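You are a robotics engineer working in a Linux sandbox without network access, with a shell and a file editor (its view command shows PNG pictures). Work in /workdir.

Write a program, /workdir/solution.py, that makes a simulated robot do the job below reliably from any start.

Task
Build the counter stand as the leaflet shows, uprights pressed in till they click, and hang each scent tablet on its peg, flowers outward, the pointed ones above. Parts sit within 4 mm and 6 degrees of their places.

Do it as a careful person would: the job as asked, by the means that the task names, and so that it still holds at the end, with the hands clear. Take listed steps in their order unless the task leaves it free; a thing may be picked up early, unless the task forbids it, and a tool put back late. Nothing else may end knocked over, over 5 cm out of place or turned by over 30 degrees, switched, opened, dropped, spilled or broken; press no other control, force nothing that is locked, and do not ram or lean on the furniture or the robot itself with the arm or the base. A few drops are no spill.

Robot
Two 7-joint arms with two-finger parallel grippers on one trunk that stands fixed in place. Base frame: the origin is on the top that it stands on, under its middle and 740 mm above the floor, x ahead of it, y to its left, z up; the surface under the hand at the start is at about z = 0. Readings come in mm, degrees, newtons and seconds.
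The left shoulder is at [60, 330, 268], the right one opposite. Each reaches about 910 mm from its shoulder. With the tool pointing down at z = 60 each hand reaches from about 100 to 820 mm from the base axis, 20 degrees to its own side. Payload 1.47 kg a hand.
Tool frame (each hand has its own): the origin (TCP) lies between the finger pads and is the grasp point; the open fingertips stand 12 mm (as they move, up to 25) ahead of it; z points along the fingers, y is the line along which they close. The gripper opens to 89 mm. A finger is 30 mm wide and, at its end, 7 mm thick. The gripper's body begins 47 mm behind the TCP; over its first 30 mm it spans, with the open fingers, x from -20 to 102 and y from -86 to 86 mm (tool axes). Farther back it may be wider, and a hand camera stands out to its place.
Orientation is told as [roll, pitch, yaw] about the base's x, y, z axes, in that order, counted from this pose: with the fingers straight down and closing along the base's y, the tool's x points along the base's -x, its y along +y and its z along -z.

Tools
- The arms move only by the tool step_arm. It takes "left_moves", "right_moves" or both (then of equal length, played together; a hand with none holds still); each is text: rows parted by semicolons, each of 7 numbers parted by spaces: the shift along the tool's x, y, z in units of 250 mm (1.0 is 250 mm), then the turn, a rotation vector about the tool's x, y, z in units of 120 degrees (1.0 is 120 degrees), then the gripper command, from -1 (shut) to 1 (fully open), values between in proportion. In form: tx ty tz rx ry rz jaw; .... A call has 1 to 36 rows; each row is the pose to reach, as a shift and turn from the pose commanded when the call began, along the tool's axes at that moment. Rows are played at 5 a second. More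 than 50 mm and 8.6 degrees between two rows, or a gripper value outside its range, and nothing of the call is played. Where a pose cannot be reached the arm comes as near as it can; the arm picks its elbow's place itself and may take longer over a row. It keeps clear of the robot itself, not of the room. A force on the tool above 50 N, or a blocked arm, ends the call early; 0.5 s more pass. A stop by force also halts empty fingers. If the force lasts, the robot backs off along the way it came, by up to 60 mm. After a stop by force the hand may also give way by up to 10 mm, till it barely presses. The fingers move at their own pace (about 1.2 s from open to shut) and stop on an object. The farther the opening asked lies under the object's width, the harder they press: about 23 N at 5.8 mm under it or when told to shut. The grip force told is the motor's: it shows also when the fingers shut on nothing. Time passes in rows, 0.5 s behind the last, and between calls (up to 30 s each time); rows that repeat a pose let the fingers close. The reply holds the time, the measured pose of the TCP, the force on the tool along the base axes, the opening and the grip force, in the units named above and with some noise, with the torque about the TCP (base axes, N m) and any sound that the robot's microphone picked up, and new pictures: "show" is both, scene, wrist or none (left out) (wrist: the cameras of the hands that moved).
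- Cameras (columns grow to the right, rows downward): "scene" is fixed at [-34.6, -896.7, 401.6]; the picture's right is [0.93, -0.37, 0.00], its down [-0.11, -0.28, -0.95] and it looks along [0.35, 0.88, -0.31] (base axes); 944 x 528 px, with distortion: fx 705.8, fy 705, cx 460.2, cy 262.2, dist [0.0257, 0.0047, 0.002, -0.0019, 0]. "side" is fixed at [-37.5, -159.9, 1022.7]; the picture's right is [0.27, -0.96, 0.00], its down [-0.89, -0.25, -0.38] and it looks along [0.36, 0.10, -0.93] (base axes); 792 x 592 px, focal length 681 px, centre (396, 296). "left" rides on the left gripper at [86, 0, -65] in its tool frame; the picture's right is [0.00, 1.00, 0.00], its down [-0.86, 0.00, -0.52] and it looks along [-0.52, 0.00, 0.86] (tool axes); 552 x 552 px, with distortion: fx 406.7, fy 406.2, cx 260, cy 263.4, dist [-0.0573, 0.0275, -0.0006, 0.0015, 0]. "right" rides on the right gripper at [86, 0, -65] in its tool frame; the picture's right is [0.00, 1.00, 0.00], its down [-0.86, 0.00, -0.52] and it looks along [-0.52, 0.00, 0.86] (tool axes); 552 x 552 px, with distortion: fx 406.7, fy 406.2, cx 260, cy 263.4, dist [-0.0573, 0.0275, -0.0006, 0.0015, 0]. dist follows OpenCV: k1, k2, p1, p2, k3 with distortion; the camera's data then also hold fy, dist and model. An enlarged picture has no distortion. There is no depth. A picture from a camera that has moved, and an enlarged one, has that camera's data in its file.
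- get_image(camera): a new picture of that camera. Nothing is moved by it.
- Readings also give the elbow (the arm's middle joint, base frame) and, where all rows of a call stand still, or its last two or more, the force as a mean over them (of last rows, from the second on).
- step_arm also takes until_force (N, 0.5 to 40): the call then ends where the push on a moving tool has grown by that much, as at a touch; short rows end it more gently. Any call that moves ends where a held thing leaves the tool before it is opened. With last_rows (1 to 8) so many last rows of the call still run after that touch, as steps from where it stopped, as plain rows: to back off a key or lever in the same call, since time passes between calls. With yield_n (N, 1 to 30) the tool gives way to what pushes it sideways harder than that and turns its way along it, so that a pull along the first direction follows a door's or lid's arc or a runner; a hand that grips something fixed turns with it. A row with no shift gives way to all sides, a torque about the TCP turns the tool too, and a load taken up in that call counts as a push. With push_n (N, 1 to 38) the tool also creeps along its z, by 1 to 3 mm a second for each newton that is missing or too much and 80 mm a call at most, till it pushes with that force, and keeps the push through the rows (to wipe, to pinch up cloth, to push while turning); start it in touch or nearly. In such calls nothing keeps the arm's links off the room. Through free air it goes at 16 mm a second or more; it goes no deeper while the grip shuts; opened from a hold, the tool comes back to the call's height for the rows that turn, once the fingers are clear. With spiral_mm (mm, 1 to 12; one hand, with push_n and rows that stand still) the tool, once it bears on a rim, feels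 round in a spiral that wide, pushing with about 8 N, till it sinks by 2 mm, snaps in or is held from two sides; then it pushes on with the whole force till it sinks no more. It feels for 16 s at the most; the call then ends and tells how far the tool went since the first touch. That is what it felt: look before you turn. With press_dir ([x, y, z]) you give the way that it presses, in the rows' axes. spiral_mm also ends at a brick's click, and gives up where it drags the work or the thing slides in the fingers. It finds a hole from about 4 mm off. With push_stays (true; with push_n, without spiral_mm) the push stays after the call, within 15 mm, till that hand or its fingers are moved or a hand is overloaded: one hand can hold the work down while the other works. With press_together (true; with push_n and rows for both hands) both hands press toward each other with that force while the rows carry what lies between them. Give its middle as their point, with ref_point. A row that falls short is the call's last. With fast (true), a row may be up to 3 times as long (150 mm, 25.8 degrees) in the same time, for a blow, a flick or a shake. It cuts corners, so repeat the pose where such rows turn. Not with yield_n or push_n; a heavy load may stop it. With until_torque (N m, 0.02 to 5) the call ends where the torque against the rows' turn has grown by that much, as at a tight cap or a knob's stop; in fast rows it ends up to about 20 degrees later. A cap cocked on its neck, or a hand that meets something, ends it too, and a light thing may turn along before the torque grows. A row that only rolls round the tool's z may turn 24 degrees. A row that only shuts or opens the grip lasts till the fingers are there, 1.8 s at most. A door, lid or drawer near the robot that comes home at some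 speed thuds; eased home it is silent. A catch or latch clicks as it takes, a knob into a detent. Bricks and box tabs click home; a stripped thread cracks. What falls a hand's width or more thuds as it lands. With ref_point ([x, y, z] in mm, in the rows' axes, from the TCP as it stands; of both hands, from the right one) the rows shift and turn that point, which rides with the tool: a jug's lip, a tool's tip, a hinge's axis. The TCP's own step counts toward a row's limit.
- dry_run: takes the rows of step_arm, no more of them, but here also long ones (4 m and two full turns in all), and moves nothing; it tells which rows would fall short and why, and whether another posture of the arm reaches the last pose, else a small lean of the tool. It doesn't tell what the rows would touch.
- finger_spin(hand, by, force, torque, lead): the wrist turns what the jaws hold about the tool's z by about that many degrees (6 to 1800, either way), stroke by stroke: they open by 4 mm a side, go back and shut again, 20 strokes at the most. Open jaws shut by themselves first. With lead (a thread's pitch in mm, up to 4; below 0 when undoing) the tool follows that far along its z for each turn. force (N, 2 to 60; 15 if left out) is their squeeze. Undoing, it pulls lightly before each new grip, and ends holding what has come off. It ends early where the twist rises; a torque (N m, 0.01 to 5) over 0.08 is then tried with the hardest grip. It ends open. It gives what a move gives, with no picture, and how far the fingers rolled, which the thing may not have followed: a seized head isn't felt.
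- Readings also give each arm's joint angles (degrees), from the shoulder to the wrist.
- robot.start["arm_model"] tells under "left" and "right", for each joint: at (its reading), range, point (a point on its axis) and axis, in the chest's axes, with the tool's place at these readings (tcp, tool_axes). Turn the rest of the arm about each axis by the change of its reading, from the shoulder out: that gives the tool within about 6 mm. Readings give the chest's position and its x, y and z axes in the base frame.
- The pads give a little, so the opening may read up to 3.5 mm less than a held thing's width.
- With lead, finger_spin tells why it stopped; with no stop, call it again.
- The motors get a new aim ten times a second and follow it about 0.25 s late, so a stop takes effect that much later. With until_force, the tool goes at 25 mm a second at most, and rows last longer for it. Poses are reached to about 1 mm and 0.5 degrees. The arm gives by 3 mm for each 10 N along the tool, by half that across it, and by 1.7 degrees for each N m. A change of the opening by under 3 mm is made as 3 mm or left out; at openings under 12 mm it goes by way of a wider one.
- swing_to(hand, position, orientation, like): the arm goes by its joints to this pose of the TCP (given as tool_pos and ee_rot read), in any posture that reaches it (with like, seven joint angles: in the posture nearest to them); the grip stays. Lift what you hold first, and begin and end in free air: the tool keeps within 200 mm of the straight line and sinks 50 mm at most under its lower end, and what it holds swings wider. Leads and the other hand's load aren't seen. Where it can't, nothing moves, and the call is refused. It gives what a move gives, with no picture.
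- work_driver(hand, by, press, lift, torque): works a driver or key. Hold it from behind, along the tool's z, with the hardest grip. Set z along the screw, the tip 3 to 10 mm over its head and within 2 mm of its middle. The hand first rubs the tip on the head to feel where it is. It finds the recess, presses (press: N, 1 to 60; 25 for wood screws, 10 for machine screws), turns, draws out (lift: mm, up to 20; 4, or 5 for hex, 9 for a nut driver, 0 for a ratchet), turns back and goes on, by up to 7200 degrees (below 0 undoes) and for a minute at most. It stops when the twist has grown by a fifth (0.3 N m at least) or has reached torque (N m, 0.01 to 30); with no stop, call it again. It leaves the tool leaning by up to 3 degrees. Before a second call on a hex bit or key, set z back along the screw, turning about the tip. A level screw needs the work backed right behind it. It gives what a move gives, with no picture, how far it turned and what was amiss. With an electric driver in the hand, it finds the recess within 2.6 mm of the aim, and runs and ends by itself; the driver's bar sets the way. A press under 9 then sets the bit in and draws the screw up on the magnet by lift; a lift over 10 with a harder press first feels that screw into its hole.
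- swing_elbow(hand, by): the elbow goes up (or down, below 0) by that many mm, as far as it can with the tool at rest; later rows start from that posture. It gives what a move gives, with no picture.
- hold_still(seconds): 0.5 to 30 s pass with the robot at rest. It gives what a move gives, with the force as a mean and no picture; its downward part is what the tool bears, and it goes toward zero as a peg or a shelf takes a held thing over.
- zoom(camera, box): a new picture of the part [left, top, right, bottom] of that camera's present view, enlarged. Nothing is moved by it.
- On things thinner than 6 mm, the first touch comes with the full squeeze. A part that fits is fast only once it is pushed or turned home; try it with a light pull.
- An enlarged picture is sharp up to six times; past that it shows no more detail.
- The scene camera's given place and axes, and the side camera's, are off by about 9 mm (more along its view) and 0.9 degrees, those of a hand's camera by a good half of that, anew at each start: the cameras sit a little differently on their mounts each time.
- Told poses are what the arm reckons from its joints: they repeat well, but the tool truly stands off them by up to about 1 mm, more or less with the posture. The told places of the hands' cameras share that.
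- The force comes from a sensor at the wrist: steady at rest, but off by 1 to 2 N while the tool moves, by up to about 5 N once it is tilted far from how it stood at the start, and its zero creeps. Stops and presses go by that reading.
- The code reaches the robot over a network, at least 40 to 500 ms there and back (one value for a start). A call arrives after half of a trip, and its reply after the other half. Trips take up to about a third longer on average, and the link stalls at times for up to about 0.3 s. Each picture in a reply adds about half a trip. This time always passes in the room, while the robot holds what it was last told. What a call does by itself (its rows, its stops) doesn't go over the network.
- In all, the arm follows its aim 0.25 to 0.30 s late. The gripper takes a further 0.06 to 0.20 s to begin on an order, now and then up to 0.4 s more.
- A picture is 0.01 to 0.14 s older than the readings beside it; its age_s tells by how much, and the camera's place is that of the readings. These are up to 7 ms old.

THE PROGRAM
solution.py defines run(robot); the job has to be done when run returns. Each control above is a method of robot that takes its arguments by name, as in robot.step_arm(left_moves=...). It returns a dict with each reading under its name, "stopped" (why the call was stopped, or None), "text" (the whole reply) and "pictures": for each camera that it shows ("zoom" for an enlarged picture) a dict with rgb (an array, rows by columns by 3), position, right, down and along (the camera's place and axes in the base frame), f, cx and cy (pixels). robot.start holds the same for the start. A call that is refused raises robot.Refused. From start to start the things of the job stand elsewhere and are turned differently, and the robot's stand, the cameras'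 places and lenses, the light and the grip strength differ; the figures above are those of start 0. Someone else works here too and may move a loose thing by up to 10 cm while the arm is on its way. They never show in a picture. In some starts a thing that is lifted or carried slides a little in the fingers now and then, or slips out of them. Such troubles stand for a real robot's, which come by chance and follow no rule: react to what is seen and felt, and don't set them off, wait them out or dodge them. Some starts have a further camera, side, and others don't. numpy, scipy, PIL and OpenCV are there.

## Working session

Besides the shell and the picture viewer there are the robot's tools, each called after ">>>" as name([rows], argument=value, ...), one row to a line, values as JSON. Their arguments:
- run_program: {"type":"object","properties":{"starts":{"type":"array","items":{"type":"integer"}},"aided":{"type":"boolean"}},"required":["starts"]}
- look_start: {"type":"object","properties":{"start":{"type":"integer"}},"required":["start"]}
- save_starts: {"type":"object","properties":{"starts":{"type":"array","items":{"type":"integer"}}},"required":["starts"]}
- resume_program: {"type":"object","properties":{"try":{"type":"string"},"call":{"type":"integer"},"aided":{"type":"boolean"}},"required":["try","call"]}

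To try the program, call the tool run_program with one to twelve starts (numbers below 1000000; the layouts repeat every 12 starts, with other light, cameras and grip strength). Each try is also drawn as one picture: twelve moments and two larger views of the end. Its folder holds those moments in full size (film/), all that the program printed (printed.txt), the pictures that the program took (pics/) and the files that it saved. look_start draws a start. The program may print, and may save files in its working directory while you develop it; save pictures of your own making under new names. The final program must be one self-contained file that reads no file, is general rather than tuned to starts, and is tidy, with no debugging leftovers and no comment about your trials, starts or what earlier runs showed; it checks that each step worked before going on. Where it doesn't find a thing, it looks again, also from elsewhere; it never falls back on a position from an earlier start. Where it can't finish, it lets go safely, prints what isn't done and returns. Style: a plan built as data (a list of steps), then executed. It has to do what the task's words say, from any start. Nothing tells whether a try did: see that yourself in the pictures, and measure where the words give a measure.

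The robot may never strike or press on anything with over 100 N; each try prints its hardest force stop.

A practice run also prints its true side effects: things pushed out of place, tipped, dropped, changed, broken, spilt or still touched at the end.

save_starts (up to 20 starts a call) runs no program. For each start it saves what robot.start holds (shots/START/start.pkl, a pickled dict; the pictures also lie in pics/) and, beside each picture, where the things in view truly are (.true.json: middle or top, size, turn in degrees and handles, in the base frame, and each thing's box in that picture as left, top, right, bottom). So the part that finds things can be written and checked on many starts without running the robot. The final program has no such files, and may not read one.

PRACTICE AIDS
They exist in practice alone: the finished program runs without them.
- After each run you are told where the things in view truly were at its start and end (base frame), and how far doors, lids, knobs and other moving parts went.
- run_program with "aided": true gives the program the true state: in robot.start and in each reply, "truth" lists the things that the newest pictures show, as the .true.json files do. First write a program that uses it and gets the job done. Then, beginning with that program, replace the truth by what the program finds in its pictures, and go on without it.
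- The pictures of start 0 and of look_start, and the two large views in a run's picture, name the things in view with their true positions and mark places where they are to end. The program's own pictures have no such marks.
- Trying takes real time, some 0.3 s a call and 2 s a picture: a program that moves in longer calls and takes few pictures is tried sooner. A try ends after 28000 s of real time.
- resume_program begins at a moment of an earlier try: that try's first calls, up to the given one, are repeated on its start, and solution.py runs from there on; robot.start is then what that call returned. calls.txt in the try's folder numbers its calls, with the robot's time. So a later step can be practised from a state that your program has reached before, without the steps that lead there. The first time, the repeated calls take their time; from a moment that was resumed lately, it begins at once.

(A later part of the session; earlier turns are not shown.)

```bash
cd /workdir; cat src/04_search.py src/05_arm.py
```

```text
# ---------------------------------------------------------------- searching the table

class Atlas:
    """Several views laid over one another, on level planes above a part of the table."""
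    CELL = 3.0

    def __init__(self, views, low, high):
        self.views, self.low = views, np.array(low, float)
        axes = (np.arange(a, b, self.CELL) for a, b in zip(low, high))
        self.grid = np.dstack(np.meshgrid(*axes, indexing="ij"))
        self.levels = {}

    def level(self, z):
        """At this height: each colour's mean likeness, and the edges as doubled-angle vectors."""
        if z not in self.levels:
            points = np.dstack([self.grid, np.full(self.grid.shape[:2], z)])
            sums, count = dict.fromkeys([*COLOURS, "edges"], 0), 0.6
            for view in (view for view in self.views if view.eye[2] > z + 60):
                pixels = view.project(points)
                seen = view.sample(view.unmasked(), pixels) * view.inside(pixels)
                flat = view.sample(view.smooth, pixels)
                slope = cv2.Sobel(flat, cv2.CV_32F, 0, 1) + 1j * cv2.Sobel(flat, cv2.CV_32F, 1, 0)
                edges = (slope ** 2).sum(-1) / (8 * flat.mean(-1) + 480) ** 2
                sums["edges"] += seen * edges / (np.abs(edges) + 0.03 ** 2)
                for name in COLOURS:
                    sums[name] += seen * view.sample(view.likeness(name), pixels)
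                count = count + seen
            self.levels[z] = {name: total / count * np.ones(points.shape[:2], np.float32)
                              for name, total in sums.items()}
        return self.levels[z]

    def template(self, shape, rest):
        """What to expect of the shape at rest: (x, y, height, map, weight) for each probe."""
        def some(rows, count):
            return rows[np.linspace(0, len(rows) - 1, min(count, len(rows))).astype(int)]
        balls = carry_balls(rest, shape.balls[shape.balls[:, 3] > 0.9 * shape.balls[:, 3].max()])
        inside = some(balls[np.random.default_rng(0).permutation(len(balls))], 24)
        probes = [(x, y, 20 * round(z / 20) or 6, shape.colour, 1 / len(inside)) for x, y, z, _ in inside]
        if shape.colour != "wood":
            low, high = balls[:, :3].min(0), balls[:, :3].max(0)
            ring = oblong(*(high - low)[:2] + 2 * balls[0, 3] + 16) + (low + high)[:2] / 2
            ring = np.linspace(ring, np.roll(ring, 1, 0), 4, endpoint=False).reshape(-1, 2)
            probes += [(x, y, 20 * round((low + high)[2] / 40) or 6, shape.colour, -0.6 / 16) for x, y in ring]
        points = carry(rest, shape.vectors[:, 0])
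        tangents, first, second = (shape.vectors[:, 1:] @ rest[:3, :3].T).transpose(1, 0, 2)
        upper = (np.abs(tangents[:, 2]) < 0.05) & (np.maximum(first[:, 2], second[:, 2]) > 0.45)
        upper = some(np.flatnonzero(upper & (shape.kinds != Shape.SMOOTH)), 60)
        if len(upper) == 60:
            probes += [(x, y, 4 * round(z / 4), "edges", -complex(tx, -ty) ** 2 / 60)
                       for (x, y, z), (tx, ty, _) in zip(points[upper], tangents[upper])]
        return probes

    def scan(self, shape, rest, count):
        """The likeliest poses of the shape, as it rests, with its front on the robot's side."""
        probes = self.template(shape, rest)
        reach = max(np.hypot(x, y) for x, y, *_ in probes)
        pad, (rows, columns) = int(reach / self.CELL) + 2, self.grid.shape[:2]
        maps = {(z, name): np.pad(self.level(z)[name], pad) for _, _, z, name, _ in probes}
        yaws = np.linspace(0, -180, int(np.pi * reach / 5) + 1, endpoint=False)
        best, best_yaw = np.full((rows, columns), -9.0), np.zeros((rows, columns))
        for yaw in yaws:
            spin, total = np.exp(1j * np.radians(yaw)), np.zeros((rows, columns), np.float32)
            for x, y, z, name, weight in probes:
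                at = complex(x, y) * spin / self.CELL
                i, j = pad + round(at.real), pad + round(at.imag)
                values = maps[z, name][i:i + rows, j:j + columns]
                total += (values * complex(weight / spin ** 2)).real if name == "edges" else values * weight
            best_yaw[total > best], best = yaw, np.maximum(best, total)
        for _ in range(count):
            i, j = np.unravel_index(best.argmax(), best.shape)
            if best[i, j] < 0.2:
                break
            pose = placed(*self.grid[i, j], 0, best_yaw[i, j])
            yield pose @ rest
            apart = np.abs((self.grid - self.grid[i, j]) @ pose[:2, :2])
            best[(apart < np.maximum(np.abs([probe[:2] for probe in probes]).max(0), 24)).all(-1)] = -9


def best_views(shape, pose, views, others, count):
    """The views that show the most of the shape, from different sides."""
    seen = [visible_edges(shape, pose, view, others) for view in views]
    worth = {edges.view: edges.share ** 2 * edges.scale for edges in seen if len(edges.pixels) >= 8}
    centre, chosen = carry(pose, shape.centre), []
    while worth and len(chosen) < count:
        chosen.append(max(worth, key=worth.get))
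        del worth[chosen[-1]]
        for view in worth:
            worth[view] *= 0.4 + 0.6 * ramp(angle_between(view.eye - centre, chosen[-1].eye - centre), 0, 30)
    return chosen


# ---------------------------------------------------------------- the arms

SHOULDER, UPPER_ARM, ELBOW, WRIST, FLANGE = 1, 2, 3, 5, 6   # joints whose points are used
SWIVELS = (0, -15, 15, -30, 30, -45, 45, -60, 60)
LIMIT_MARGIN = np.array([6, 8, 8, 2, 8, 12, 5])
CLEARANCE = 25.0                  # what a swinging arm keeps from everything
PARKED = (-160, 18, 65, 80, 0, 85, 90)   # out to the side, with the shoulder's bulge turned away
HAND_BALLS = HAND_BODY.balls(26) + (0, 0, 0, 2.0)


class Arm:
    """One arm: its kinematics, what it last read, and what it was last told."""

    def __init__(self, name, start):
        model, axes = start["arm_model"][name], start["chest axes"]
        chest = frame(start["chest position"], axes[0], axes[2])
        self.name, self.lens = name, Lens()
        self.rest = np.array(model["at"], float)
        self.low, self.high = np.array(model["range"], float).T
        self.points = carry(chest, model["point"])
        self.axes = unit(model["axis"]) @ chest[:3, :3].T
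        self.rest_tool = chest @ frame(model["tcp"], model["tool_axes"][0], model["tool_axes"][2])
        self.cross = np.cross(np.eye(3), self.axes[:, None])
        self.shoulder = self.points[SHOULDER]
        foot = self.shoulder * (1, 1, 0)
        self.column = Solids.rod(foot, self.shoulder, 80)   # with the room that the robot keeps from it
        self.read(start)
        self.aim, self.opening = self.tool, FULL_OPENING
        self.held = self.grip = self.pinch = None   # the part in the fingers, its pose there, its width
        self.way_out = []                           # the poses that lead back into free air
        self.resting = False                        # whether it is parked
        self.barred = []                            # postures that it couldn't be brought to

    def read(self, reply):
        def reading(key):
            return np.array(reply[f"{self.name}_{key}"], float)
        self.tool = tool_pose(reading("tool_pos"), reading("ee_rot"))
        self.joints, self.force = reading("joint angles"), reading("contact_force")
        self.width = float(reading("grip_width"))

    def chain(self, joints):
        """For rows of joint angles: the tool's poses, and the joints' points and axes."""
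        a = np.radians(np.atleast_2d(joints) - self.rest)[..., None, None]
        turns = np.eye(3) + np.sin(a) * self.cross + (1 - np.cos(a)) * (self.cross @ self.cross)
        links = np.tile(np.eye(4), (len(a), 7, 1, 1))
        links[..., :3, :3] = turns
        links[..., :3, 3] = self.points - (turns @ self.points[..., None])[..., 0]
        for k in range(1, 7):
            links[:, k] = links[:, k - 1] @ links[:, k]
        points = (links[..., :3, :3] @ self.points[..., None])[..., 0] + links[..., :3, 3]
        axes = (links[..., :3, :3] @ self.axes[..., None])[..., 0]
        return links[:, 6] @ self.rest_tool, points, axes

    def solve(self, joints, pose, swivels=None, rounds=8):
        """Least joint steps to the pose, as the arm takes them, and which rows get there."""
        for _ in range(rounds):
            tools, points, axes = self.chain(joints)
            turns = Rotation.from_matrix(pose[:3, :3] @ tools[:, :3, :3].transpose(0, 2, 1))
            error = np.hstack([(pose[:3, 3] - tools[:, :3, 3]) / 500, turns.as_rotvec()])
            reached = np.abs(error).max(1) < 5e-4
            slopes = np.dstack([np.cross(axes, tools[:, None, :3, 3] - points) / 500, axes])
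            if swivels is not None:
                reach = unit(points[:, WRIST] - self.shoulder)
                level = unit(np.cross(Z, reach))
                a = np.radians(swivels)[:, None]
                across = np.cos(a) * level + np.sin(a) * np.cross(reach, level)
                elbow = np.cross(axes, points[:, ELBOW, None] - points) * (np.arange(7) < 3)[:, None]
                slopes = np.dstack([slopes, np.einsum("njk,nk->nj", elbow, across) / 500])
                error = np.c_[error, np.einsum("nk,nk->n", self.shoulder - points[:, ELBOW], across) / 500]
            elif reached.all():
                break
            normal = slopes.transpose(0, 2, 1) @ slopes + 1e-4 * np.eye(error.shape[1])
            step = np.degrees(slopes @ np.linalg.solve(normal, error[..., None]))[..., 0]
            joints = joints + step / np.maximum(np.abs(step).max(1, keepdims=True) / 25, 1)
        return joints, reached

    def postures(self, pose):
        """Elbow-up postures for the pose, with the elbow swung aside by various angles."""
        offset = pose[:3, 3] - self.shoulder
        if norm(offset - 245 * pose[:3, 2]) > 715:
            return np.zeros((0, 7))
        radius = norm(offset[:2])
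        seeds = np.array([(np.degrees(np.arctan2(offset[1], offset[0])) * self.axes[0, 2],
                           np.interp(radius, (250, 700), (-40, 40)), 0,
                           np.interp(radius, (250, 700), (150, 60)), 0, 70, roll)
                          for roll in range(-180, 180, 30)])
        best = (self.chain(seeds)[0][:, :3, :3] * pose[:3, :3]).sum((1, 2)).argmax()
        joints, _ = self.solve(seeds[[best] * len(SWIVELS)], pose, SWIVELS, 11)
        joints, reached = self.solve(joints, pose)
        joints[:, ::2] = (joints[:, ::2] + 180) % 360 - 180
        for barred in self.barred:
            reached &= np.abs(joints - barred).max(1) > 10
        return joints[reached & (self.leeway(joints) > 0)]

    def strain(self, path):
        """How unhandy a joint path is: twisted, near a limit, or far from the present posture."""
        path = np.atleast_2d(path)
        return (0.05 * np.abs(path[:, [2, 4]]).max(0).sum() + 0.01 * np.abs(path[0] - self.joints).max()
                - 0.3 * min(self.leeway(path).min(), 12))

    def leeway(self, joints):
        """Degrees to spare before a joint nears its limit, or the arm is fully stretched or folded."""
        spare = (np.minimum(joints - self.low, self.high - joints) - LIMIT_MARGIN).min(-1)
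        folded = 178.5 - 10.5 * ramp(joints[..., 2], 15, 45) - joints[..., 3]
        return np.minimum(spare, np.minimum(joints[..., 3] - 20, folded))

    def follow(self, joints, poses):
        """The joint paths through the poses, from those of the postures that can follow them."""
        paths = joints[:, None]
        for pose in poses:
            if len(paths):
                joints, reached = self.solve(paths[:, -1], pose)
                good = reached & (self.leeway(joints) > 0) & (np.abs(joints - paths[:, -1]).max(1) < 20)
                paths = np.concatenate([paths, joints[:, None]], 1)[good]
        return list(paths[:, 1:])

    def links(self, joints):
        """The tool's poses, and the arm's links as rods: two ends and a radius each."""
        tools, p, axes = self.chain(joints)
        forearm = p[:, WRIST] + axes[:, 4] * ((p[:, ELBOW] - p[:, WRIST]) * axes[:, 4]).sum(1)[:, None]
        return tools, [(p[:, SHOULDER], p[:, UPPER_ARM], 62), (p[:, ELBOW], forearm, 74),
                       (forearm, p[:, WRIST], 58),
                       (p[:, WRIST] - 25 * axes[:, 5], p[:, WRIST] + 25 * axes[:, 5], 54)]

    def hand(self, opening, load=None):
        """Balls, in the tool's axes, that fill the hand and a load given as (shape, grip)."""
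        balls = [HAND_BALLS, finger_balls(round(opening))]
        return np.vstack(balls + ([carry_balls(load[1], load[0].balls)] if load else []))

    @property
    def load(self):
        return (self.held.shape, self.grip) if self.held else None

    def holds(self):
        return self.held is not None and abs(self.width - self.pinch) < 3.5

    def solids(self, joints):
        """The room that the robot makes the other arm leave to this one."""
        tools, rods = self.links(joints)
        hand = Solids.join([HAND_BODY, finger_solids(self.width)]).at(tools[0])
        links = [Solids.rod(a[0], b[0], radius) for a, b, radius in rods]
        bulge = self.shoulder - 60 * np.sign(self.shoulder[1]) * self.chain(joints)[2][0, SHOULDER]
        return Solids.join([self.column, Solids.rod(self.shoulder, bulge, 84), Solids.join([hand, *links]).grown(30)])

    def gaps(self, path, room, hand=None):
        """The clearance at each posture of a path: of the links, and of the hand's balls if given."""
        tools, rods = self.links(path)
        balls = np.concatenate([np.dstack([a[:, None] + np.linspace(0, 1, 7)[:, None] * (b - a)[:, None],
                                           np.full((len(a), 7), radius)]) for a, b, radius in rods], 1)
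        for k, tool in enumerate(tools):
            gap = room.gap(balls[k])
            if hand is not None:
                at = carry_balls(tool, hand)
                upper = Solids.rod(rods[0][0][k], rods[0][1][k], 63)
                gap = min(gap, room.gap(at), Solids.join([self.column, upper]).gap(at))
            yield gap


@functools.cache
def finger_balls(opening):
    return finger_solids(opening).balls()


def between(start, end, step=20.0, angle=6.0):
    """Poses at even steps along the straight way from start to end, without the start."""
    shift, rotvec = end[:3, 3] - start[:3, 3], rotvec_of(end @ inv(start))
    count = int(max(np.ceil(norm(shift) / step), np.ceil(norm(rotvec) / angle), 1))
    return [move_by(*shift * t) @ turn(rotvec * t, start[:3, 3]) @ start
            for t in np.arange(1, count + 1) / count]


def through(poses, step=20.0, angle=6.0):
    return [poses[0]] + [p for a, b in zip(poses, poses[1:]) for p in between(a, b, step, angle)]


def hand_gap(hand, poses, room):
    """The least clearance of the hand's balls along the poses."""
    least = np.inf
    for pose in through(poses, 7.0, 3.0)[::-1]:
        least = min(least, room.gap(carry_balls(pose, hand)))
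        if least < 0:
            break
    return least


def line_up(arm, poses, room):
    """The best joint path for straight moves through the poses, or None."""
    way = through(poses)
    for path in sorted(arm.follow(arm.postures(way[0]), way), key=arm.strain):
        if all(gap > 6 for gap in arm.gaps(path, room)) and min(arm.gaps(path[::3], Solids(), HAND_BALLS)) > 8:
            return path
    return None


def swing_is_clear(arm, start, end, room, hand, wanted):
    """Whether the even joint move between two postures keeps the wanted clearance."""
    count = int(np.abs((end - start) * (1, 1, 0.8, 0.8, 0.5, 0.5, 0.3)).sum() / 3) + 3
    path = np.linspace(start, end, count)
    tools = arm.chain(path)[0]
    order = np.argsort(np.arange(count) * 0.618 % 1)
    return all(gap >= wanted(tools[k]) for k, gap in zip(order, arm.gaps(path[order], room, hand)))


def shortest_chain(nodes, is_clear):
    """The shortest chain of clear legs from the first node to the second, or None."""
    cost = np.linalg.norm((nodes[:, None] - nodes) * (1, 1, 1, 1, 0.6, 0.6, 0.4), axis=-1) + 25
    clear = set()
    for _ in range(400):
        before = dijkstra(cost, indices=0, return_predecessors=True)[1]
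        if before[1] < 0:
            break
        stops = [1]
        while stops[0]:
            stops.insert(0, before[stops[0]])
        for leg in (leg for leg in zip(stops, stops[1:]) if leg not in clear):
            if not is_clear(*nodes[list(leg)]):
                cost[leg] = cost[leg[::-1]] = 0
                break
            clear.add(leg)
        else:
            return list(nodes[stops[1:]])
    return None


def route(arm, goal, room, random):
    """Postures to swing through to the goal, by the shortest clear way that is found, or None."""
    nodes, hand = [arm.joints, goal], arm.hand(arm.width, arm.load)
    ends = list(zip(nodes, arm.chain(nodes)[0], arm.gaps(nodes, room, hand)))

    def wanted(tool):
        return min(CLEARANCE, *(gap - 2 + 0.12 * norm(tool[:3, 3] - end[:3, 3]) for _, end, gap in ends))

    def is_clear(start, end):
        return swing_is_clear(arm, start, end, room, hand, wanted)
    for (joints, tool, _), lift in itertools.product(ends, (50, 110, 190, 280)):
        nodes += [path[-1] for path in arm.follow(joints[None], between(tool, shifted(tool, lift * Z), 25))]
    for _ in range(5):
        stops = shortest_chain(np.array(nodes), is_clear)
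        if stops:
            return stops
        for _ in range(20):
            a, b = (nodes[k] for k in random.integers(len(nodes), size=2))
            node = a + (b - a) * random.random() + random.normal(size=7) * (14, 12, 6, 12, 6, 10, 25)
            if arm.leeway(node) > 0 and next(arm.gaps(node, room, hand)) >= CLEARANCE:
                nodes.append(node)
    return None


def short_legs(arm, start, end):
    """Splits a joint move till the tool stays near the straight line of each piece."""
    places = arm.chain(np.linspace(start, end, 9))[0][:, :3, 3]
    bulge = np.linalg.norm(places - np.linspace(places[0], places[-1], 9), axis=1).max()
    if bulge < 90 and places[:, 2].min() > places[[0, -1], 2].min() - 25:
        return [end]
    middle = (start + end) / 2
    return short_legs(arm, start, middle) + short_legs(arm, middle, end)


class Setback(Exception):
    """Something didn't go as planned; the step is taken up again from what is then seen."""


class NoWay(Setback):
    """The arm can't get there from where it is."""


class Rig:
    """The robot's controls, in terms of poses."""

    def __init__(self, robot):
        self.robot = robot
        self.arms = [Arm(name, robot.start) for name in HANDS]
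        self.heard, self.random = "", np.random.default_rng(0)

    def other(self, arm):
        return next(other for other in self.arms if other is not arm)

    def note(self, reply):
        for arm in self.arms:
            arm.read(reply)
        return reply

    def play(self, arm, poses, **options):
        """One call of step_arm through these poses."""
        rows = []
        for pose in poses:
            change = inv(arm.aim) @ pose
            values = [*change[:3, 3] / 250, *rotvec_of(change) / 120, 2 * arm.opening / FULL_OPENING - 1]
            rows.append(" ".join(f"{value:.5f}" for value in values))
        try:
            reply = self.note(self.robot.step_arm(**{arm.name + "_moves": ";".join(rows)}, **options))
        except self.robot.Refused as refusal:
            raise Setback(f"a move was refused: {refusal}") from refusal
        self.heard += str(reply.get("heard") or "")
        way = through([arm.aim, *poses], 0.5) if reply["stopped"] else poses[-1:]
        arm.aim = min(way, key=lambda pose: norm(pose[:3, 3] - arm.tool[:3, 3]))
        if {"push_n", "yield_n"} & set(options) or norm(arm.aim[:3, 3] - arm.tool[:3, 3]) > 4 + norm(arm.force) / 2:
            arm.aim = arm.tool
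        return reply

    def glide(self, arm, *poses, step=25.0, **options):
        """Straight moves through the poses; tells whether the tool got to the last one."""
        way = through([arm.aim, *poses], step, 6.0)[1:]
        for first in range(0, len(way), 36):
            if self.play(arm, way[first:first + 36], **options)["stopped"]:
                return False
        return True

    def move(self, arm, *poses):
        """Straight moves through free air."""
        if not self.glide(arm, *poses):
            raise Setback("the hand was stopped on its way")

    def ease(self, arm, *poses, force=8.0):
        """Slow straight moves close to things, which end at the first touch."""
        if not self.glide(arm, *poses, step=5.0, until_force=force):
            raise Setback("the hand met something on its way")

    def set_fingers(self, arm, opening):
        arm.opening = min(opening, FULL_OPENING)
        self.play(arm, [arm.aim] * 2)

    def look(self, arm):
        picture = self.play(arm, [arm.aim], show="wrist")["pictures"][arm.name]
        return View(picture, arm.lens, arm.width)

    def swing(self, arm, joints, pose=None, splits=3):
        """An even joint move; one that is refused is made in halves."""
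        pose = arm.chain(joints)[0][0] if pose is None else pose
        try:
            reply = self.note(self.robot.swing_to(
                hand=arm.name, position=pose[:3, 3].tolist(), orientation=tool_angles(pose).tolist(),
                like=joints.tolist()))
        except self.robot.Refused as refusal:
            if not splits:
                raise NoWay(f"a swing was refused: {refusal}") from refusal
            self.swing(arm, (arm.joints + joints) / 2, None, splits - 1)
            return self.swing(arm, joints, pose, splits - 1)
        arm.aim = arm.tool if reply["stopped"] else pose
        if reply["stopped"]:
            raise Setback(f"a swing was stopped: {reply['stopped']}")

    def travel(self, arm, joints, pose, room):
        """Takes the arm through free air to a posture, with the tool at the pose."""
        stops = route(arm, joints, room, self.random)
        try:
            if stops is None:
                raise NoWay("no clear way was found for the arm")
            legs = [leg for a, b in zip([arm.joints] + stops, stops) for leg in short_legs(arm, a, b)]
            for leg in legs[:-1]:
                self.swing(arm, leg)
            self.swing(arm, joints, pose)
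        except NoWay:
            arm.barred.append(joints)
            raise
```

```bash
cd /workdir; cat src/06_parts.py src/07_scene.py
```

```text
# ---------------------------------------------------------------- the parts and how they are handled

UNUSUAL = 10.0   # grasps that cost this much are only thought of when no other will do


@dataclass(eq=False)
class Grasp:
    """The tool's pose in a part's axes, the part's width there, and how open the fingers come."""
    tool: np.ndarray
    width: float
    opening: float
    cost: float


def grasps_at(point, closing, approach, width, opening, cost):
    """The two grasps with the TCP at a point, with the camera on one side or on the other."""
    return [Grasp(frame(point, side * np.cross(closing, approach), approach), width, opening, cost)
            for side in (1, -1)]


def slanted(direction, about, angle):
    return carry(turn(angle * np.asarray(about, float)), direction)


def grasps_lying(floor, closing, down, leans, width, opening):
    """Grasps of a part that lies on the table at the point floor, leaning about the closing line."""
    grasps = []
    for lean in leans:
        approach, angle = slanted(down, closing, lean), np.radians(abs(lean))
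        tip = floor - down * (1.5 + 15.5 * np.sin(angle))
        grasps += grasps_at(tip - fingertip(width) * approach, closing, approach, width, opening, UNUSUAL)
    return grasps


def stands(pose):
    return pose[2, 2] > 0.95


class Thing:
    """Something on the table: its shape, and its pose when that is known."""
    holder = Solids()                 # what it stands in when it is as supplied
    supplied = np.eye(4)              # how it then stands
    rests = ()                        # the other ways in which it can rest on the table
    leans = ()                        # and the ways in which it may lean on something
    turns = (np.eye(4),)              # the turns that leave it looking the same
    play = (6, 6, 0.7, 0.2, 0.2, 2)   # how far it may be from where it was last seen
    guesses = 3                       # how many places a search tries for it

    def __init__(self, name, shape):
        self.name, self.shape = name, shape
        self.pose, self.stand, self.placed = None, Solids(), False

    def centre(self, pose):
        return carry(pose, self.shape.centre)

    def in_holder(self, pose):
        return stands(pose) and abs(pose[2, 3] - self.supplied[2, 3]) < 3

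    def play_at(self, pose):
        return self.play if stands(pose) and pose[2, 3] < self.supplied[2, 3] + 3 else (5, 5, 1.5, 3, 3, 4)

    def lies(self):
        """The ways in which it may have come to rest after a fall: flat, raised, or leaning."""
        flat = [*self.rests, *([] if len(self.holder.radii) else [self.supplied])]
        return flat, [shifted(rest, 16 * Z) for rest in flat] + list(self.leans)

    def both_ways(self, pose):
        """The poses that a search doesn't tell from this one."""
        return [pose, turn(180 * Z, self.centre(pose)) @ pose]

    def oriented(self, pose, views, others):
        """The pose, turned round if something other than its edges shows that it should be."""
        return pose

    def miss(self, pose, goal):
        """How far a pose is from a goal, in mm and degrees."""
        angle = min(norm(rotvec_of(inv(goal @ spin) @ pose)) for spin in self.turns)
        return np.array([norm(self.centre(pose) - self.centre(goal)), angle])


class Leaflet(Thing):
    play = (8, 8, 2, 1.5, 0.3, 2)
    guesses = 1


class Part(Thing):
    """A part of the stand, with its seat in the axes of the thing that carries it."""
    way_in = ()                       # offsets from the seat: free air, the entry, the end
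    release = 6.0                     # how much wider the fingers go to let it go
    slack = (1, 1, 5, 1, 1, 1)        # how far it may be from its seat once it is let go there
    tolerance = (3.0, 4.0)            # how near its seat it has to be seen: mm and degrees
    secure = True                     # false while it still has to click
    returnable = False                # whether it goes back into its holder as into its seat

    def __init__(self, name, shape, support, seat):
        super().__init__(name, shape)
        self.support, self.seat = support, seat
        self.home = None              # where it was taken from its holder, if it can go back there

    @property
    def goal(self):
        return self.support.pose @ self.seat

    @staticmethod
    def short_of(arm, goal):
        """Where the held part is, in the axes of its goal."""
        return (inv(goal) @ arm.tool @ arm.grip)[:3, 3]

    @staticmethod
    def tool_at(arm, goal, offset):
        return goal @ move_by(*offset) @ inv(arm.grip)

    @staticmethod
    def feel_for_hole(rig, arm, force, width):
        rig.play(arm, [arm.aim] * 3, push_n=force, spiral_mm=width, press_dir=(-arm.aim[2, :3]).tolist())


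class Upright(Part):
    holder = Solids.box((-30, -30, -8), (30, 30, FOOT_TENON - 0.5))
    supplied = move_by(0, 0, 8)
    rests = (move_by(0, 0, 8) @ turn(90 * Y),)
    turns = tuple(turn(angle * Z) for angle in range(0, 360, 6))
    play = (5, 5, 0.7, 1, 1, 0)
    guesses = 5
    way_in = (55 * Z, (FOOT_TENON + 5) * Z, 0 * Z)
    release = 14.0
    slack = (1.5, 1.5, 3, 1, 1, 0)
    secure, returnable = False, True

    def __init__(self, name, length, support, seat):
        super().__init__(name, upright_shape(length), support, seat)
        self.grasps = grasps_at((0, 0, length - 43), X, -Z, 16, 34, 0)[:1]
        for z in (length - 45, length - 70):
            self.grasps += grasps_lying(np.array([0, 8, z]), X, Y, (-40, -20, 0), 16, 36)

    def insert(self, rig, arm, goal):
        """Lowers the tenon into its socket and presses on till it clicks."""
        rig.heard = ""
        rig.glide(arm, self.tool_at(arm, goal, -4 * Z), step=2.0, until_force=6)
        if self.short_of(arm, goal)[2] > FOOT_TENON - 6:
            self.feel_for_hole(rig, arm, 10, 5)
        if self.short_of(arm, goal)[2] > 6:
            raise Setback("the tenon didn't go into its socket")
        for force in (26, 36):
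            if "snap" not in rig.heard:
                rig.glide(arm, shifted(arm.aim, -force * 0.6 * Z), step=1.0, until_force=force)
                rig.glide(arm, shifted(arm.aim, (arm.tool[2, 3] - arm.aim[2, 3]) * Z))
        self.secure = "snap" in rig.heard


class Rail(Part):
    rests = (move_by(0, 11, 9) @ turn(90 * X) @ turn(180 * Z), move_by(0, 0, RAIL_HEIGHT) @ turn(180 * Y))
    play = (6, 6, 0.7, 0.2, 0.2, 1.5)
    way_in = (55 * Z, (TOP_TENON + 5) * Z, 0 * Z)
    release = 16.0
    slack = (1, 1, 7, 1, 2, 0.4)
    tolerance = (3.0, 1.5)

    def __init__(self, name, slotted, support, seat):
        super().__init__(name, rail_shape(slotted), support, seat)
        self.grasps = [grasp for tilt in (0, -15, 15) for grasp in grasps_at(
            (0, 0, 29 + abs(tilt) / 6), Y, slanted(-Z, Y, tilt), RAIL_WIDTH, 40, abs(tilt) / 5)]
        self.grasps += grasps_lying(np.array([0, 9, 11]), Z, Y, (0, -20, 20, -38, 38), RAIL_HEIGHT, 42)

    def insert(self, rig, arm, goal):
        """Lowers the rail over both tenons, giving way sideways, till it lies on the shoulders."""
        rig.glide(arm, self.tool_at(arm, goal, -3 * Z), step=2.0, until_force=10, yield_n=2)
        if self.short_of(arm, goal)[2] > TOP_TENON - 4.5:
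            raise Setback("the rail didn't go over the tenons")


class Tablet(Part):
    holder = Solids.box((-36, -28, -6), (36, 28, 9.5))
    supplied = move_by(0, 0, 6)
    rests = (move_by(0, -31, 5) @ turn(-90 * X), np.eye(4), move_by(-31, 0, 21) @ turn(90 * Y))
    leans = tuple(move_by(0, 0, z) @ turn(-tilt * X) @ turn(roll * Y) @ move_by(0, 0, -31)
                  for tilt, roll, z in ((90, 0, 22), (60, 0, 28), (30, 0, 40), (60, 90, 26), (25, 90, 34),
                                        (60, 180, 28), (30, 180, 40), (45, 45, 34), (45, -45, 34)))
    play = (5, 5, 0.7, 1.5, 0.5, 5)
    way_in = (np.array([0, -42, HANG_DROP]), np.array([0, -27, HANG_DROP]), HANG_DROP * Z)
    release = 5.5
    slack = (1, 4, 1, 2, 2, 3)
    tolerance = (3.5, 5.5)
    FACE = np.array([(x, 0, z) for x in np.arange(-12, 13, 1.5) for z in np.arange(17, 39, 1.5)])

    def __init__(self, name, pointed, colour, support, peg):
        seat = move_by(PEG_XS[peg], -HANG_AHEAD, PEG_Z - HANG_DROP - EYELET_Z)
        super().__init__(name, tablet_shape(pointed, colour), support, seat)
        self.grasps = []
        for tilt in (15, 11, 7, 22, 30, 0, -12, -24, -36):
            approach = slanted(-Z, X, tilt)
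            pad = np.array([0, -7 if tilt > 0 else 0, 29.5])
            self.grasps += grasps_at(pad - 12 * approach, X, approach, TABLET_WIDTH, 53, abs(tilt - 15) / 6)
        for tilt in (0, -25, 25, -12, 12, -36, 36, -48, 48):
            approach = slanted(-Z, Y, tilt)
            self.grasps += grasps_at(38 * Z - 13 * approach, Y, approach, 10, 22, 7 + abs(tilt) / 9)
        for tilt in (-18, -30, -42, -54, 42):
            approach = slanted(-Z, X, tilt)
            self.grasps += grasps_at(33 * Z - 16 * approach, X, approach, TABLET_WIDTH, 51, UNUSUAL)
        for side in (-1, 1):
            self.grasps += grasps_lying(np.array([0, 5 * side, 22]), X, side * Y, side * np.array([-45, -25, 0]),
                                        TABLET_WIDTH, 56)

    def both_ways(self, pose):
        return [pose] if stands(pose) else super().both_ways(pose)

    def flowers(self, pose, views, others):
        """From -1 to 1: how clearly the pictures show a patterned front and a plain back."""
        evidence, weight = 0.0, 0.5
        for view in views:
            toward = carry(inv(pose), view.eye) - self.shape.centre
            points = carry(pose, self.FACE + 5 * np.sign(toward[1]) * Y)
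            pixels = view.project(points)
            seen = view.inside(pixels) & ~Solids.join([others, view.fingers]).hides(points, view.eye, margin=1.5)
            if seen.mean() > 0.5:
                colours = np.log(view.sample(view.smooth, pixels[None])[0, seen] + 12)
                x, _, z = self.FACE[seen].T / 25
                shading = np.column_stack([x, x * z, *(z ** k for k in range(4))])
                rest = colours - shading @ np.linalg.lstsq(shading, colours, rcond=None)[0]
                pattern = np.percentile(np.linalg.norm(rest, axis=1), 80)
                worth = ramp(abs(toward[1]) * view.focal[0] / norm(toward) ** 2, 0.15, 0.6) * seen.mean()
                evidence -= worth * np.sign(toward[1]) * np.clip(2 * np.log(pattern / 0.11 + 1e-3), -1, 1)
                weight += worth
        return evidence / weight

    def oriented(self, pose, views, others):
        return pose @ turn(180 * Z) if self.flowers(pose, views, others) < -0.2 else pose

    def insert(self, rig, arm, goal):
        """Slides the eyelet over the peg and lowers it on to it."""
        rig.glide(arm, self.tool_at(arm, goal, self.way_in[-1]), step=2.0, until_force=3.5)
        if self.short_of(arm, goal)[1] < -3:
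            raise Setback("the eyelet didn't go over the peg")
        rig.glide(arm, self.tool_at(arm, goal, 0.7 * Z), step=0.8, until_force=2)


class Sign(Part):
    holder = Solids.box((-72, -19, -6), (72, 19, 9.5))
    supplied = move_by(0, 0, 6)
    rests = (move_by(0, -25, 3) @ turn(-90 * X),)
    turns = (np.eye(4), turn(180 * Z))
    play = (6, 6, 0.7, 1.5, 0.2, 3)
    way_in = (45 * Z, (SLOT_DEPTH + 5) * Z, 0 * Z)
    release = 20.0
    slack = (1, 1.5, 4, 3, 2, 0.5)
    tolerance = (3.5, 6.0)
    returnable = True

    def __init__(self, name, support):
        super().__init__(name, sign_shape(), support, move_by(0, 0, RAIL_HEIGHT - SLOT_DEPTH))
        self.grasps = [grasp for tilt in (0, 15, -15, 30, -30, 45, -45) for grasp in grasps_at(
            (0.8 * tilt, 0, 46), Y, slanted(-Z, Y, tilt), 6, 30, abs(tilt) / 5)[:1]]

    def insert(self, rig, arm, goal):
        """Lowers the sign into the slot, feeling for it if it lands on the rim."""
        rig.glide(arm, self.tool_at(arm, goal, -3 * Z), step=1.5, until_force=6, yield_n=2)
        if self.short_of(arm, goal)[2] > SLOT_DEPTH / 2:
            self.feel_for_hole(rig, arm, 8, 3)
        if self.short_of(arm, goal)[2] > SLOT_DEPTH / 2:
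            raise Setback("the sign didn't go into the slot")


# ---------------------------------------------------------------- what is known about the table

AREA = ((60, -620), (760, 520))   # the part of the top that is searched
TOP = Solids.box((-400, -1500, -200), (1500, 1500, 0))
FIXTURES = Solids.join([
    Solids.box((-150, -50, 0), (68, 50, 112), 15), Solids.box((-200, -45, 0), (20, 45, 1200)),  # the mast
    Solids.box((715, -1500, 0), (1000, 1500, 2000)),                                            # the wall
    Solids.box((130, 530, 0), (900, 1500, 90)), Solids.box((500, 530, 0), (900, 1500, 280))])   # others' work
LEANING_PLAY = (8, 8, 8, 11, 11, 9)
SURE = 0.5                        # the quality from which a fit counts


class Scene:
    """The things on the table, where they were last seen, and the room that they leave."""

    def __init__(self):
        self.base, self.leaflet = Thing("base", base_shape()), Leaflet("leaflet", leaflet_shape())
        self.parts = stand_parts(self.base)
        self.things = [self.base, self.leaflet, *self.parts]
        self.surveyed = False

    def solids(self, *without, holders=True):
        known = [thing.shape.solids.at(thing.pose) for thing in self.things
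                 if thing.pose is not None and thing not in without]
        return Solids.join(known + [thing.stand for thing in self.things if holders])

    def room(self, *without, holders=True):
        """All that is in the way; until the survey is done, also wherever unseen things may be."""
        solids = [self.solids(*without, holders=holders), FIXTURES]
        if self.leaflet.pose is None:
            solids.append(Solids.box((480, -900, 0), (900, 900, 280)))
        else:
            solids.append(Solids.box((-210, 150, 0), (210, 300, 265)).at(self.leaflet.pose))
        if not self.surveyed:
            heights = [2 * thing.shape.centre[2] for thing in self.parts if thing.pose is None]
            solids.append(Solids.box((170, -900, 0), (900, 900, max(heights, default=0) + 15)))
        return Solids.join(solids)

    def put(self, thing, pose):
        """Notes a thing's pose; what is mounted on it goes along, and so does its holder."""
        thing.pose = pose
        if thing.in_holder(pose) and not thing.placed:
            thing.stand = thing.holder.at(placed(*pose[:3, 3], yaw_of(pose)))
        for part in self.parts:
            if part.placed and part.support is thing:
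                self.put(part, part.goal)

    def hiding(self, thing, pose):
        """The solids that may hide a thing at this pose."""
        holder = thing.holder.at(pose) if thing.in_holder(pose) else Solids()
        return Solids.join([self.solids(thing, holders=False), holder])

    def refit(self, thing, pose, views, spread=None, also=Solids()):
        """Fits a thing near a pose, in the best of the views."""
        spread = thing.play_at(pose) if spread is None else spread
        others = Solids.join([self.hiding(thing, pose), also])
        pivot = placed(*thing.centre(pose), yaw_of(pose))
        found = fit(thing.shape, pose, best_views(thing.shape, pose, views, others, 3), spread, others, pivot)
        found.pose = thing.oriented(found.pose, views, others)
        return found

    def spot_base(self, views):
        """The base as the best single view shows it, for a camera that isn't calibrated yet."""
        base = self.base
        fits = [fit(base.shape, pose, [view], UNCALIBRATED)
                for seed in Atlas(views, *AREA).scan(base.shape, base.supplied, 3)
                for pose in base.both_ways(seed) for view in views]
        best = max(fits, key=lambda found: found.quality * found.share, default=None)
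        if best and best.quality * best.share > SURE:
            base.pose = placed(*best.pose[:2, 3], 0, yaw_of(best.pose))

    def sightings(self, thing, atlas, fallen):
        """Fits of the thing at the likeliest places, as it is supplied or as it may have fallen."""
        flat, askew = thing.lies() if fallen else ([thing.supplied], [])
        for rests, spread in ((flat, None), (askew, LEANING_PLAY)):
            for seed in (seed for rest in rests for seed in atlas.scan(thing.shape, rest, thing.guesses)):
                for pose in thing.both_ways(seed):
                    found = self.refit(thing, pose, atlas.views, spread)
                    if spread and found.quality > 0.6 * SURE:
                        found = self.refit(thing, found.pose, atlas.views, np.divide(spread, 3))
                    if found.quality > SURE:
                        yield found

    def find(self, things, views, fallen=True):
        """Searches the views for these things; returns those that it didn't find."""
        atlas = Atlas(views, *AREA)
        for thing in things:
            thing.pose = None
        for has_fallen in (False, True)[:1 + fallen]:
            missing = [thing for thing in things if thing.pose is None and (thing.rests or not has_fallen)]
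            sightings = [(shape, found) for shape, thing in {thing.shape: thing for thing in missing}.items()
                         for found in self.sightings(thing, atlas, has_fallen)]
            for shape, found in sorted(sightings, key=lambda entry: -entry[1].quality * entry[1].share ** 0.5):
                thing = next((thing for thing in missing if thing.shape is shape and thing.pose is None), None)
                taken = Solids.join([self.solids(holders=False), TOP])
                if thing and (not isinstance(thing, Part) or taken.gap(carry_balls(found.pose, shape.balls)) > -3):
                    self.put(thing, found.pose)
        for thing in (thing for thing in things if thing.pose is not None):
            again = self.refit(thing, thing.pose, views, np.minimum(thing.play_at(thing.pose), 1.5))
            if again.quality > SURE:
                self.put(thing, again.pose)
        return [thing for thing in things if thing.pose is None]


def stand_parts(base):
    """The parts, each with its seat as the leaflet shows it."""
    def upright(row, side):
        length = RAIL_Z[row] + TOP_TENON - BASE_TOP + FOOT_TENON
        seat = move_by(SOCKET_X * (1 if side == "right" else -1), ROW_Y[row], BASE_TOP - FOOT_TENON)
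        return Upright(f"{side} {'tall' if row == 'upper' else 'short'} upright", length, base, seat)
    parts = [upright(row, side) for row in ("upper", "lower") for side in ("left", "right")]
    lower = Rail("plain rail", False, base, move_by(0, ROW_Y["lower"], RAIL_Z["lower"]))
    upper = Rail("slotted rail", True, base, move_by(0, ROW_Y["upper"], RAIL_Z["upper"]))
    parts += [lower, upper]
    parts += [Tablet(f"{colour} arched tablet", False, colour, lower, peg)
              for peg, colour in enumerate(("pink", "yellow", "blue", "green"))]
    parts += [Tablet(f"{colour} pointed tablet", True, colour, upper, peg)
              for peg, colour in enumerate(("purple", "green", "pink", "yellow"))]
    return parts + [Sign("header sign", upper)]
```

```bash
cd /workdir; cat src/08_planning.py
```

```text
# ---------------------------------------------------------------- choosing grasps and ways

HOVER_HEIGHTS = (25, 65, 110)
LEAST_GAP = 1.0


@dataclass
class Way:
    """Straight moves of the tool that begin and end in free air, and the posture to begin in."""
    cost: float
    joints: np.ndarray
    poses: list
    part_pose: np.ndarray


def backed_off(part, grip, tool):
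    """The tool's pose drawn back along the fingers till they are clear of the part."""
    balls = carry_balls(grip, part.shape.balls)
    near = balls[np.abs(balls[:, 0]) < 16 + balls[:, 3] + 20]
    return tool @ move_by(0, 0, (near[:, 2] - near[:, 3]).min() - 35)


class Planner:
    """Finds ways for the arms that keep clear of what the scene holds."""

    def __init__(self, rig, scene):
        self.rig, self.scene = rig, scene
        self.daring = 0.0   # grows with each setback, so that the next choices are other ones

    def whim(self):
        return self.daring * self.rig.random.normal()

    def room(self, arm, *without):
        other = self.rig.other(arm)
        return Solids.join([self.scene.room(*without), TOP, other.solids(PARKED)])

    def easiest_posture(self, arm, poses, room):
        """The easiest posture with the tool at one of the poses, of which earlier ones are preferred."""
        hand = arm.hand(arm.width, arm.load)
        options = [(arm.strain(joints) + 0.5 * rank + self.whim(), joints, pose)
                   for rank, pose in enumerate(poses) for joints in arm.postures(pose)]
        for _, joints, pose in sorted(options, key=lambda option: option[0]):
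            if next(arm.gaps(joints, room, hand)) > 15:
                return joints, pose
        raise NoWay("the arm can't get there")

    def best_way(self, arm, options, room, hands):
        """Of (clearance, poses, part's pose), the best that the arm can follow, from as far as it can.

        The way begins and ends some way up, or else back along the fingers; hands are the
        balls that fill the hand as it comes and as it goes.
        """
        def promise(option):
            strain = min(map(arm.strain, arm.postures(option[1][0])), default=np.inf)
            return strain - min(option[0], 8) + self.whim()
        for gap, poses, part_pose in sorted(options, key=promise)[:10]:
            for outward in (Z, -poses[0][:3, 2]):
                way = None
                for height in HOVER_HEIGHTS:
                    whole = [shifted(poses[0], height * outward), *poses, shifted(poses[-1], height * outward)]
                    if min(hand_gap(hands[0], whole[:2], room), hand_gap(hands[1], whole[-2:], room)) < 2:
                        break
                    path = line_up(arm, whole, room)
                    if path is None or way and arm.strain(path) > way.cost + min(gap, 8) + 2:
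                        break
                    way = Way(arm.strain(path) - min(gap, 8), path[0], whole, part_pose)
                if way:
                    return way
        return None

    def way_to_take(self, arm, part, pose, grasp):
        """The way to a grasp of the part at this pose, and out again with it."""
        room, grip, options = self.room(arm, part), inv(grasp.tool), []
        with_part = Solids.join([room, part.shape.solids.at(pose)])
        hands = arm.hand(grasp.opening), arm.hand(grasp.width, (part.shape, grip))
        seated = part.miss(pose, part.goal)[0] < 22
        out = [part.goal[:3, :3] @ offset for offset in part.way_in[::-1]] if seated else [35 * Z]
        for turned in (pose @ spin for spin in part.turns):
            tool = turned @ grasp.tool
            near = backed_off(part, grip, tool)
            gap = hand_gap(hands[0], [near, tool], with_part)
            if gap > LEAST_GAP:
                options.append((gap, [near, tool, *(shifted(tool, shift) for shift in out)], turned))
        return self.best_way(arm, options, room, hands)

    def way_to_leave(self, arm, part, grip, width, goal, way_in):
        """The way to bring a held part to a goal by these offsets, and to go from it."""
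        room, options = self.room(arm, part), []
        with_part = Solids.join([room, part.shape.solids.at(goal)])
        hands = arm.hand(width, (part.shape, grip)), arm.hand(width + part.release)
        for turned in (goal @ spin for spin in part.turns):
            poses = [shifted(turned @ inv(grip), goal[:3, :3] @ offset) for offset in way_in]
            away = backed_off(part, grip, poses[-1])
            gap = hand_gap(hands[1], [away, poses[-1]], with_part)
            if gap > 0:
                gap = min(gap + 1, hand_gap(arm.hand(width), poses, room), hand_gap(hands[0], poses[:2], room) + 5)
            if gap > LEAST_GAP:
                options.append((gap, [*poses, away], turned))
        return self.best_way(arm, options, room, hands)

    def way_to_seat(self, arm, part, grip, width):
        return self.way_to_leave(arm, part, grip, width, part.goal, part.way_in)

    def choose(self, part):
        """An arm, a grasp and the way to it: the best that reaches the seat, or else a stopover."""
        @functools.cache
        def to_seat(arm, grasp):
            return self.way_to_seat(arm, part, inv(grasp.tool), grasp.width)

        def mountable(pose):
            return any(to_seat(arm, grasp) and self.way_to_take(arm, part, pose, grasp)
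                       for arm, grasp in pairs if grasp.cost < UNUSUAL)
        pairs = sorted(itertools.product(self.rig.arms, part.grasps), key=lambda pair: pair[1].cost)
        for unusual in (False, True):
            takes = [(grasp.cost + way.cost + 4 * arm.resting + self.whim(), arm, grasp, way)
                     for arm, grasp in pairs if (grasp.cost >= UNUSUAL) == unusual
                     and (way := self.way_to_take(arm, part, part.pose, grasp))]
            direct = [(cost + to_seat(arm, grasp).cost, arm, grasp, way)
                      for cost, arm, grasp, way in takes if to_seat(arm, grasp)]
            for _, arm, grasp, way in sorted(direct or takes, key=lambda take: take[0]):
                if direct or self.way_to_stopover(arm, part, inv(grasp.tool), grasp.width, mountable):
                    return arm, grasp, way, mountable
        raise Setback("no grasp was found that leads to its place")

    def free_spots(self, arm, part):
        """Places on the table with plenty of room about them, the handiest for the arm first."""
        room, handy = self.scene.room(part), arm.shoulder * (1, 0.6, 0) + 300 * X
        radius = norm(part.shape.centre) + 10
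        spots = [np.array([x, y, 0.0]) for x in range(180, 600, 30) for y in range(-390, 400, 30)]
        gaps = [room.gap(np.array([[*spot[:2], z, radius] for z in (20, 120)])) for spot in spots]
        chosen = []
        for spot, gap in sorted(zip(spots, gaps), key=lambda entry: norm(entry[0] - handy) - 8 * (entry[1] + self.whim())):
            if gap > 10 and all(norm(spot - other) > 100 for other in chosen):
                chosen.append(spot)
        return chosen[:4]

    def way_to_stopover(self, arm, part, grip, width, suits=lambda pose: True):
        """The way to put a held part back into its holder or down on the table, in a pose that suits."""
        poses = [placed(*spot, yaw) @ rest for rest in sorted(part.lies()[0], key=stands, reverse=True)
                 for spot in self.free_spots(arm, part) for yaw in (-90, -45, -135, 0, 180, 45, 135, 90)]
        goals = [(pose, [pose[2, :3] * z for z in (50, 8, 0)]) for pose in poses]
        for goal, way_in in [(part.home, part.way_in)] * (part.home is not None) + goals:
            way = self.way_to_leave(arm, part, grip, width, goal, way_in)
            if way and suits(goal):
                return way
        return None
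```

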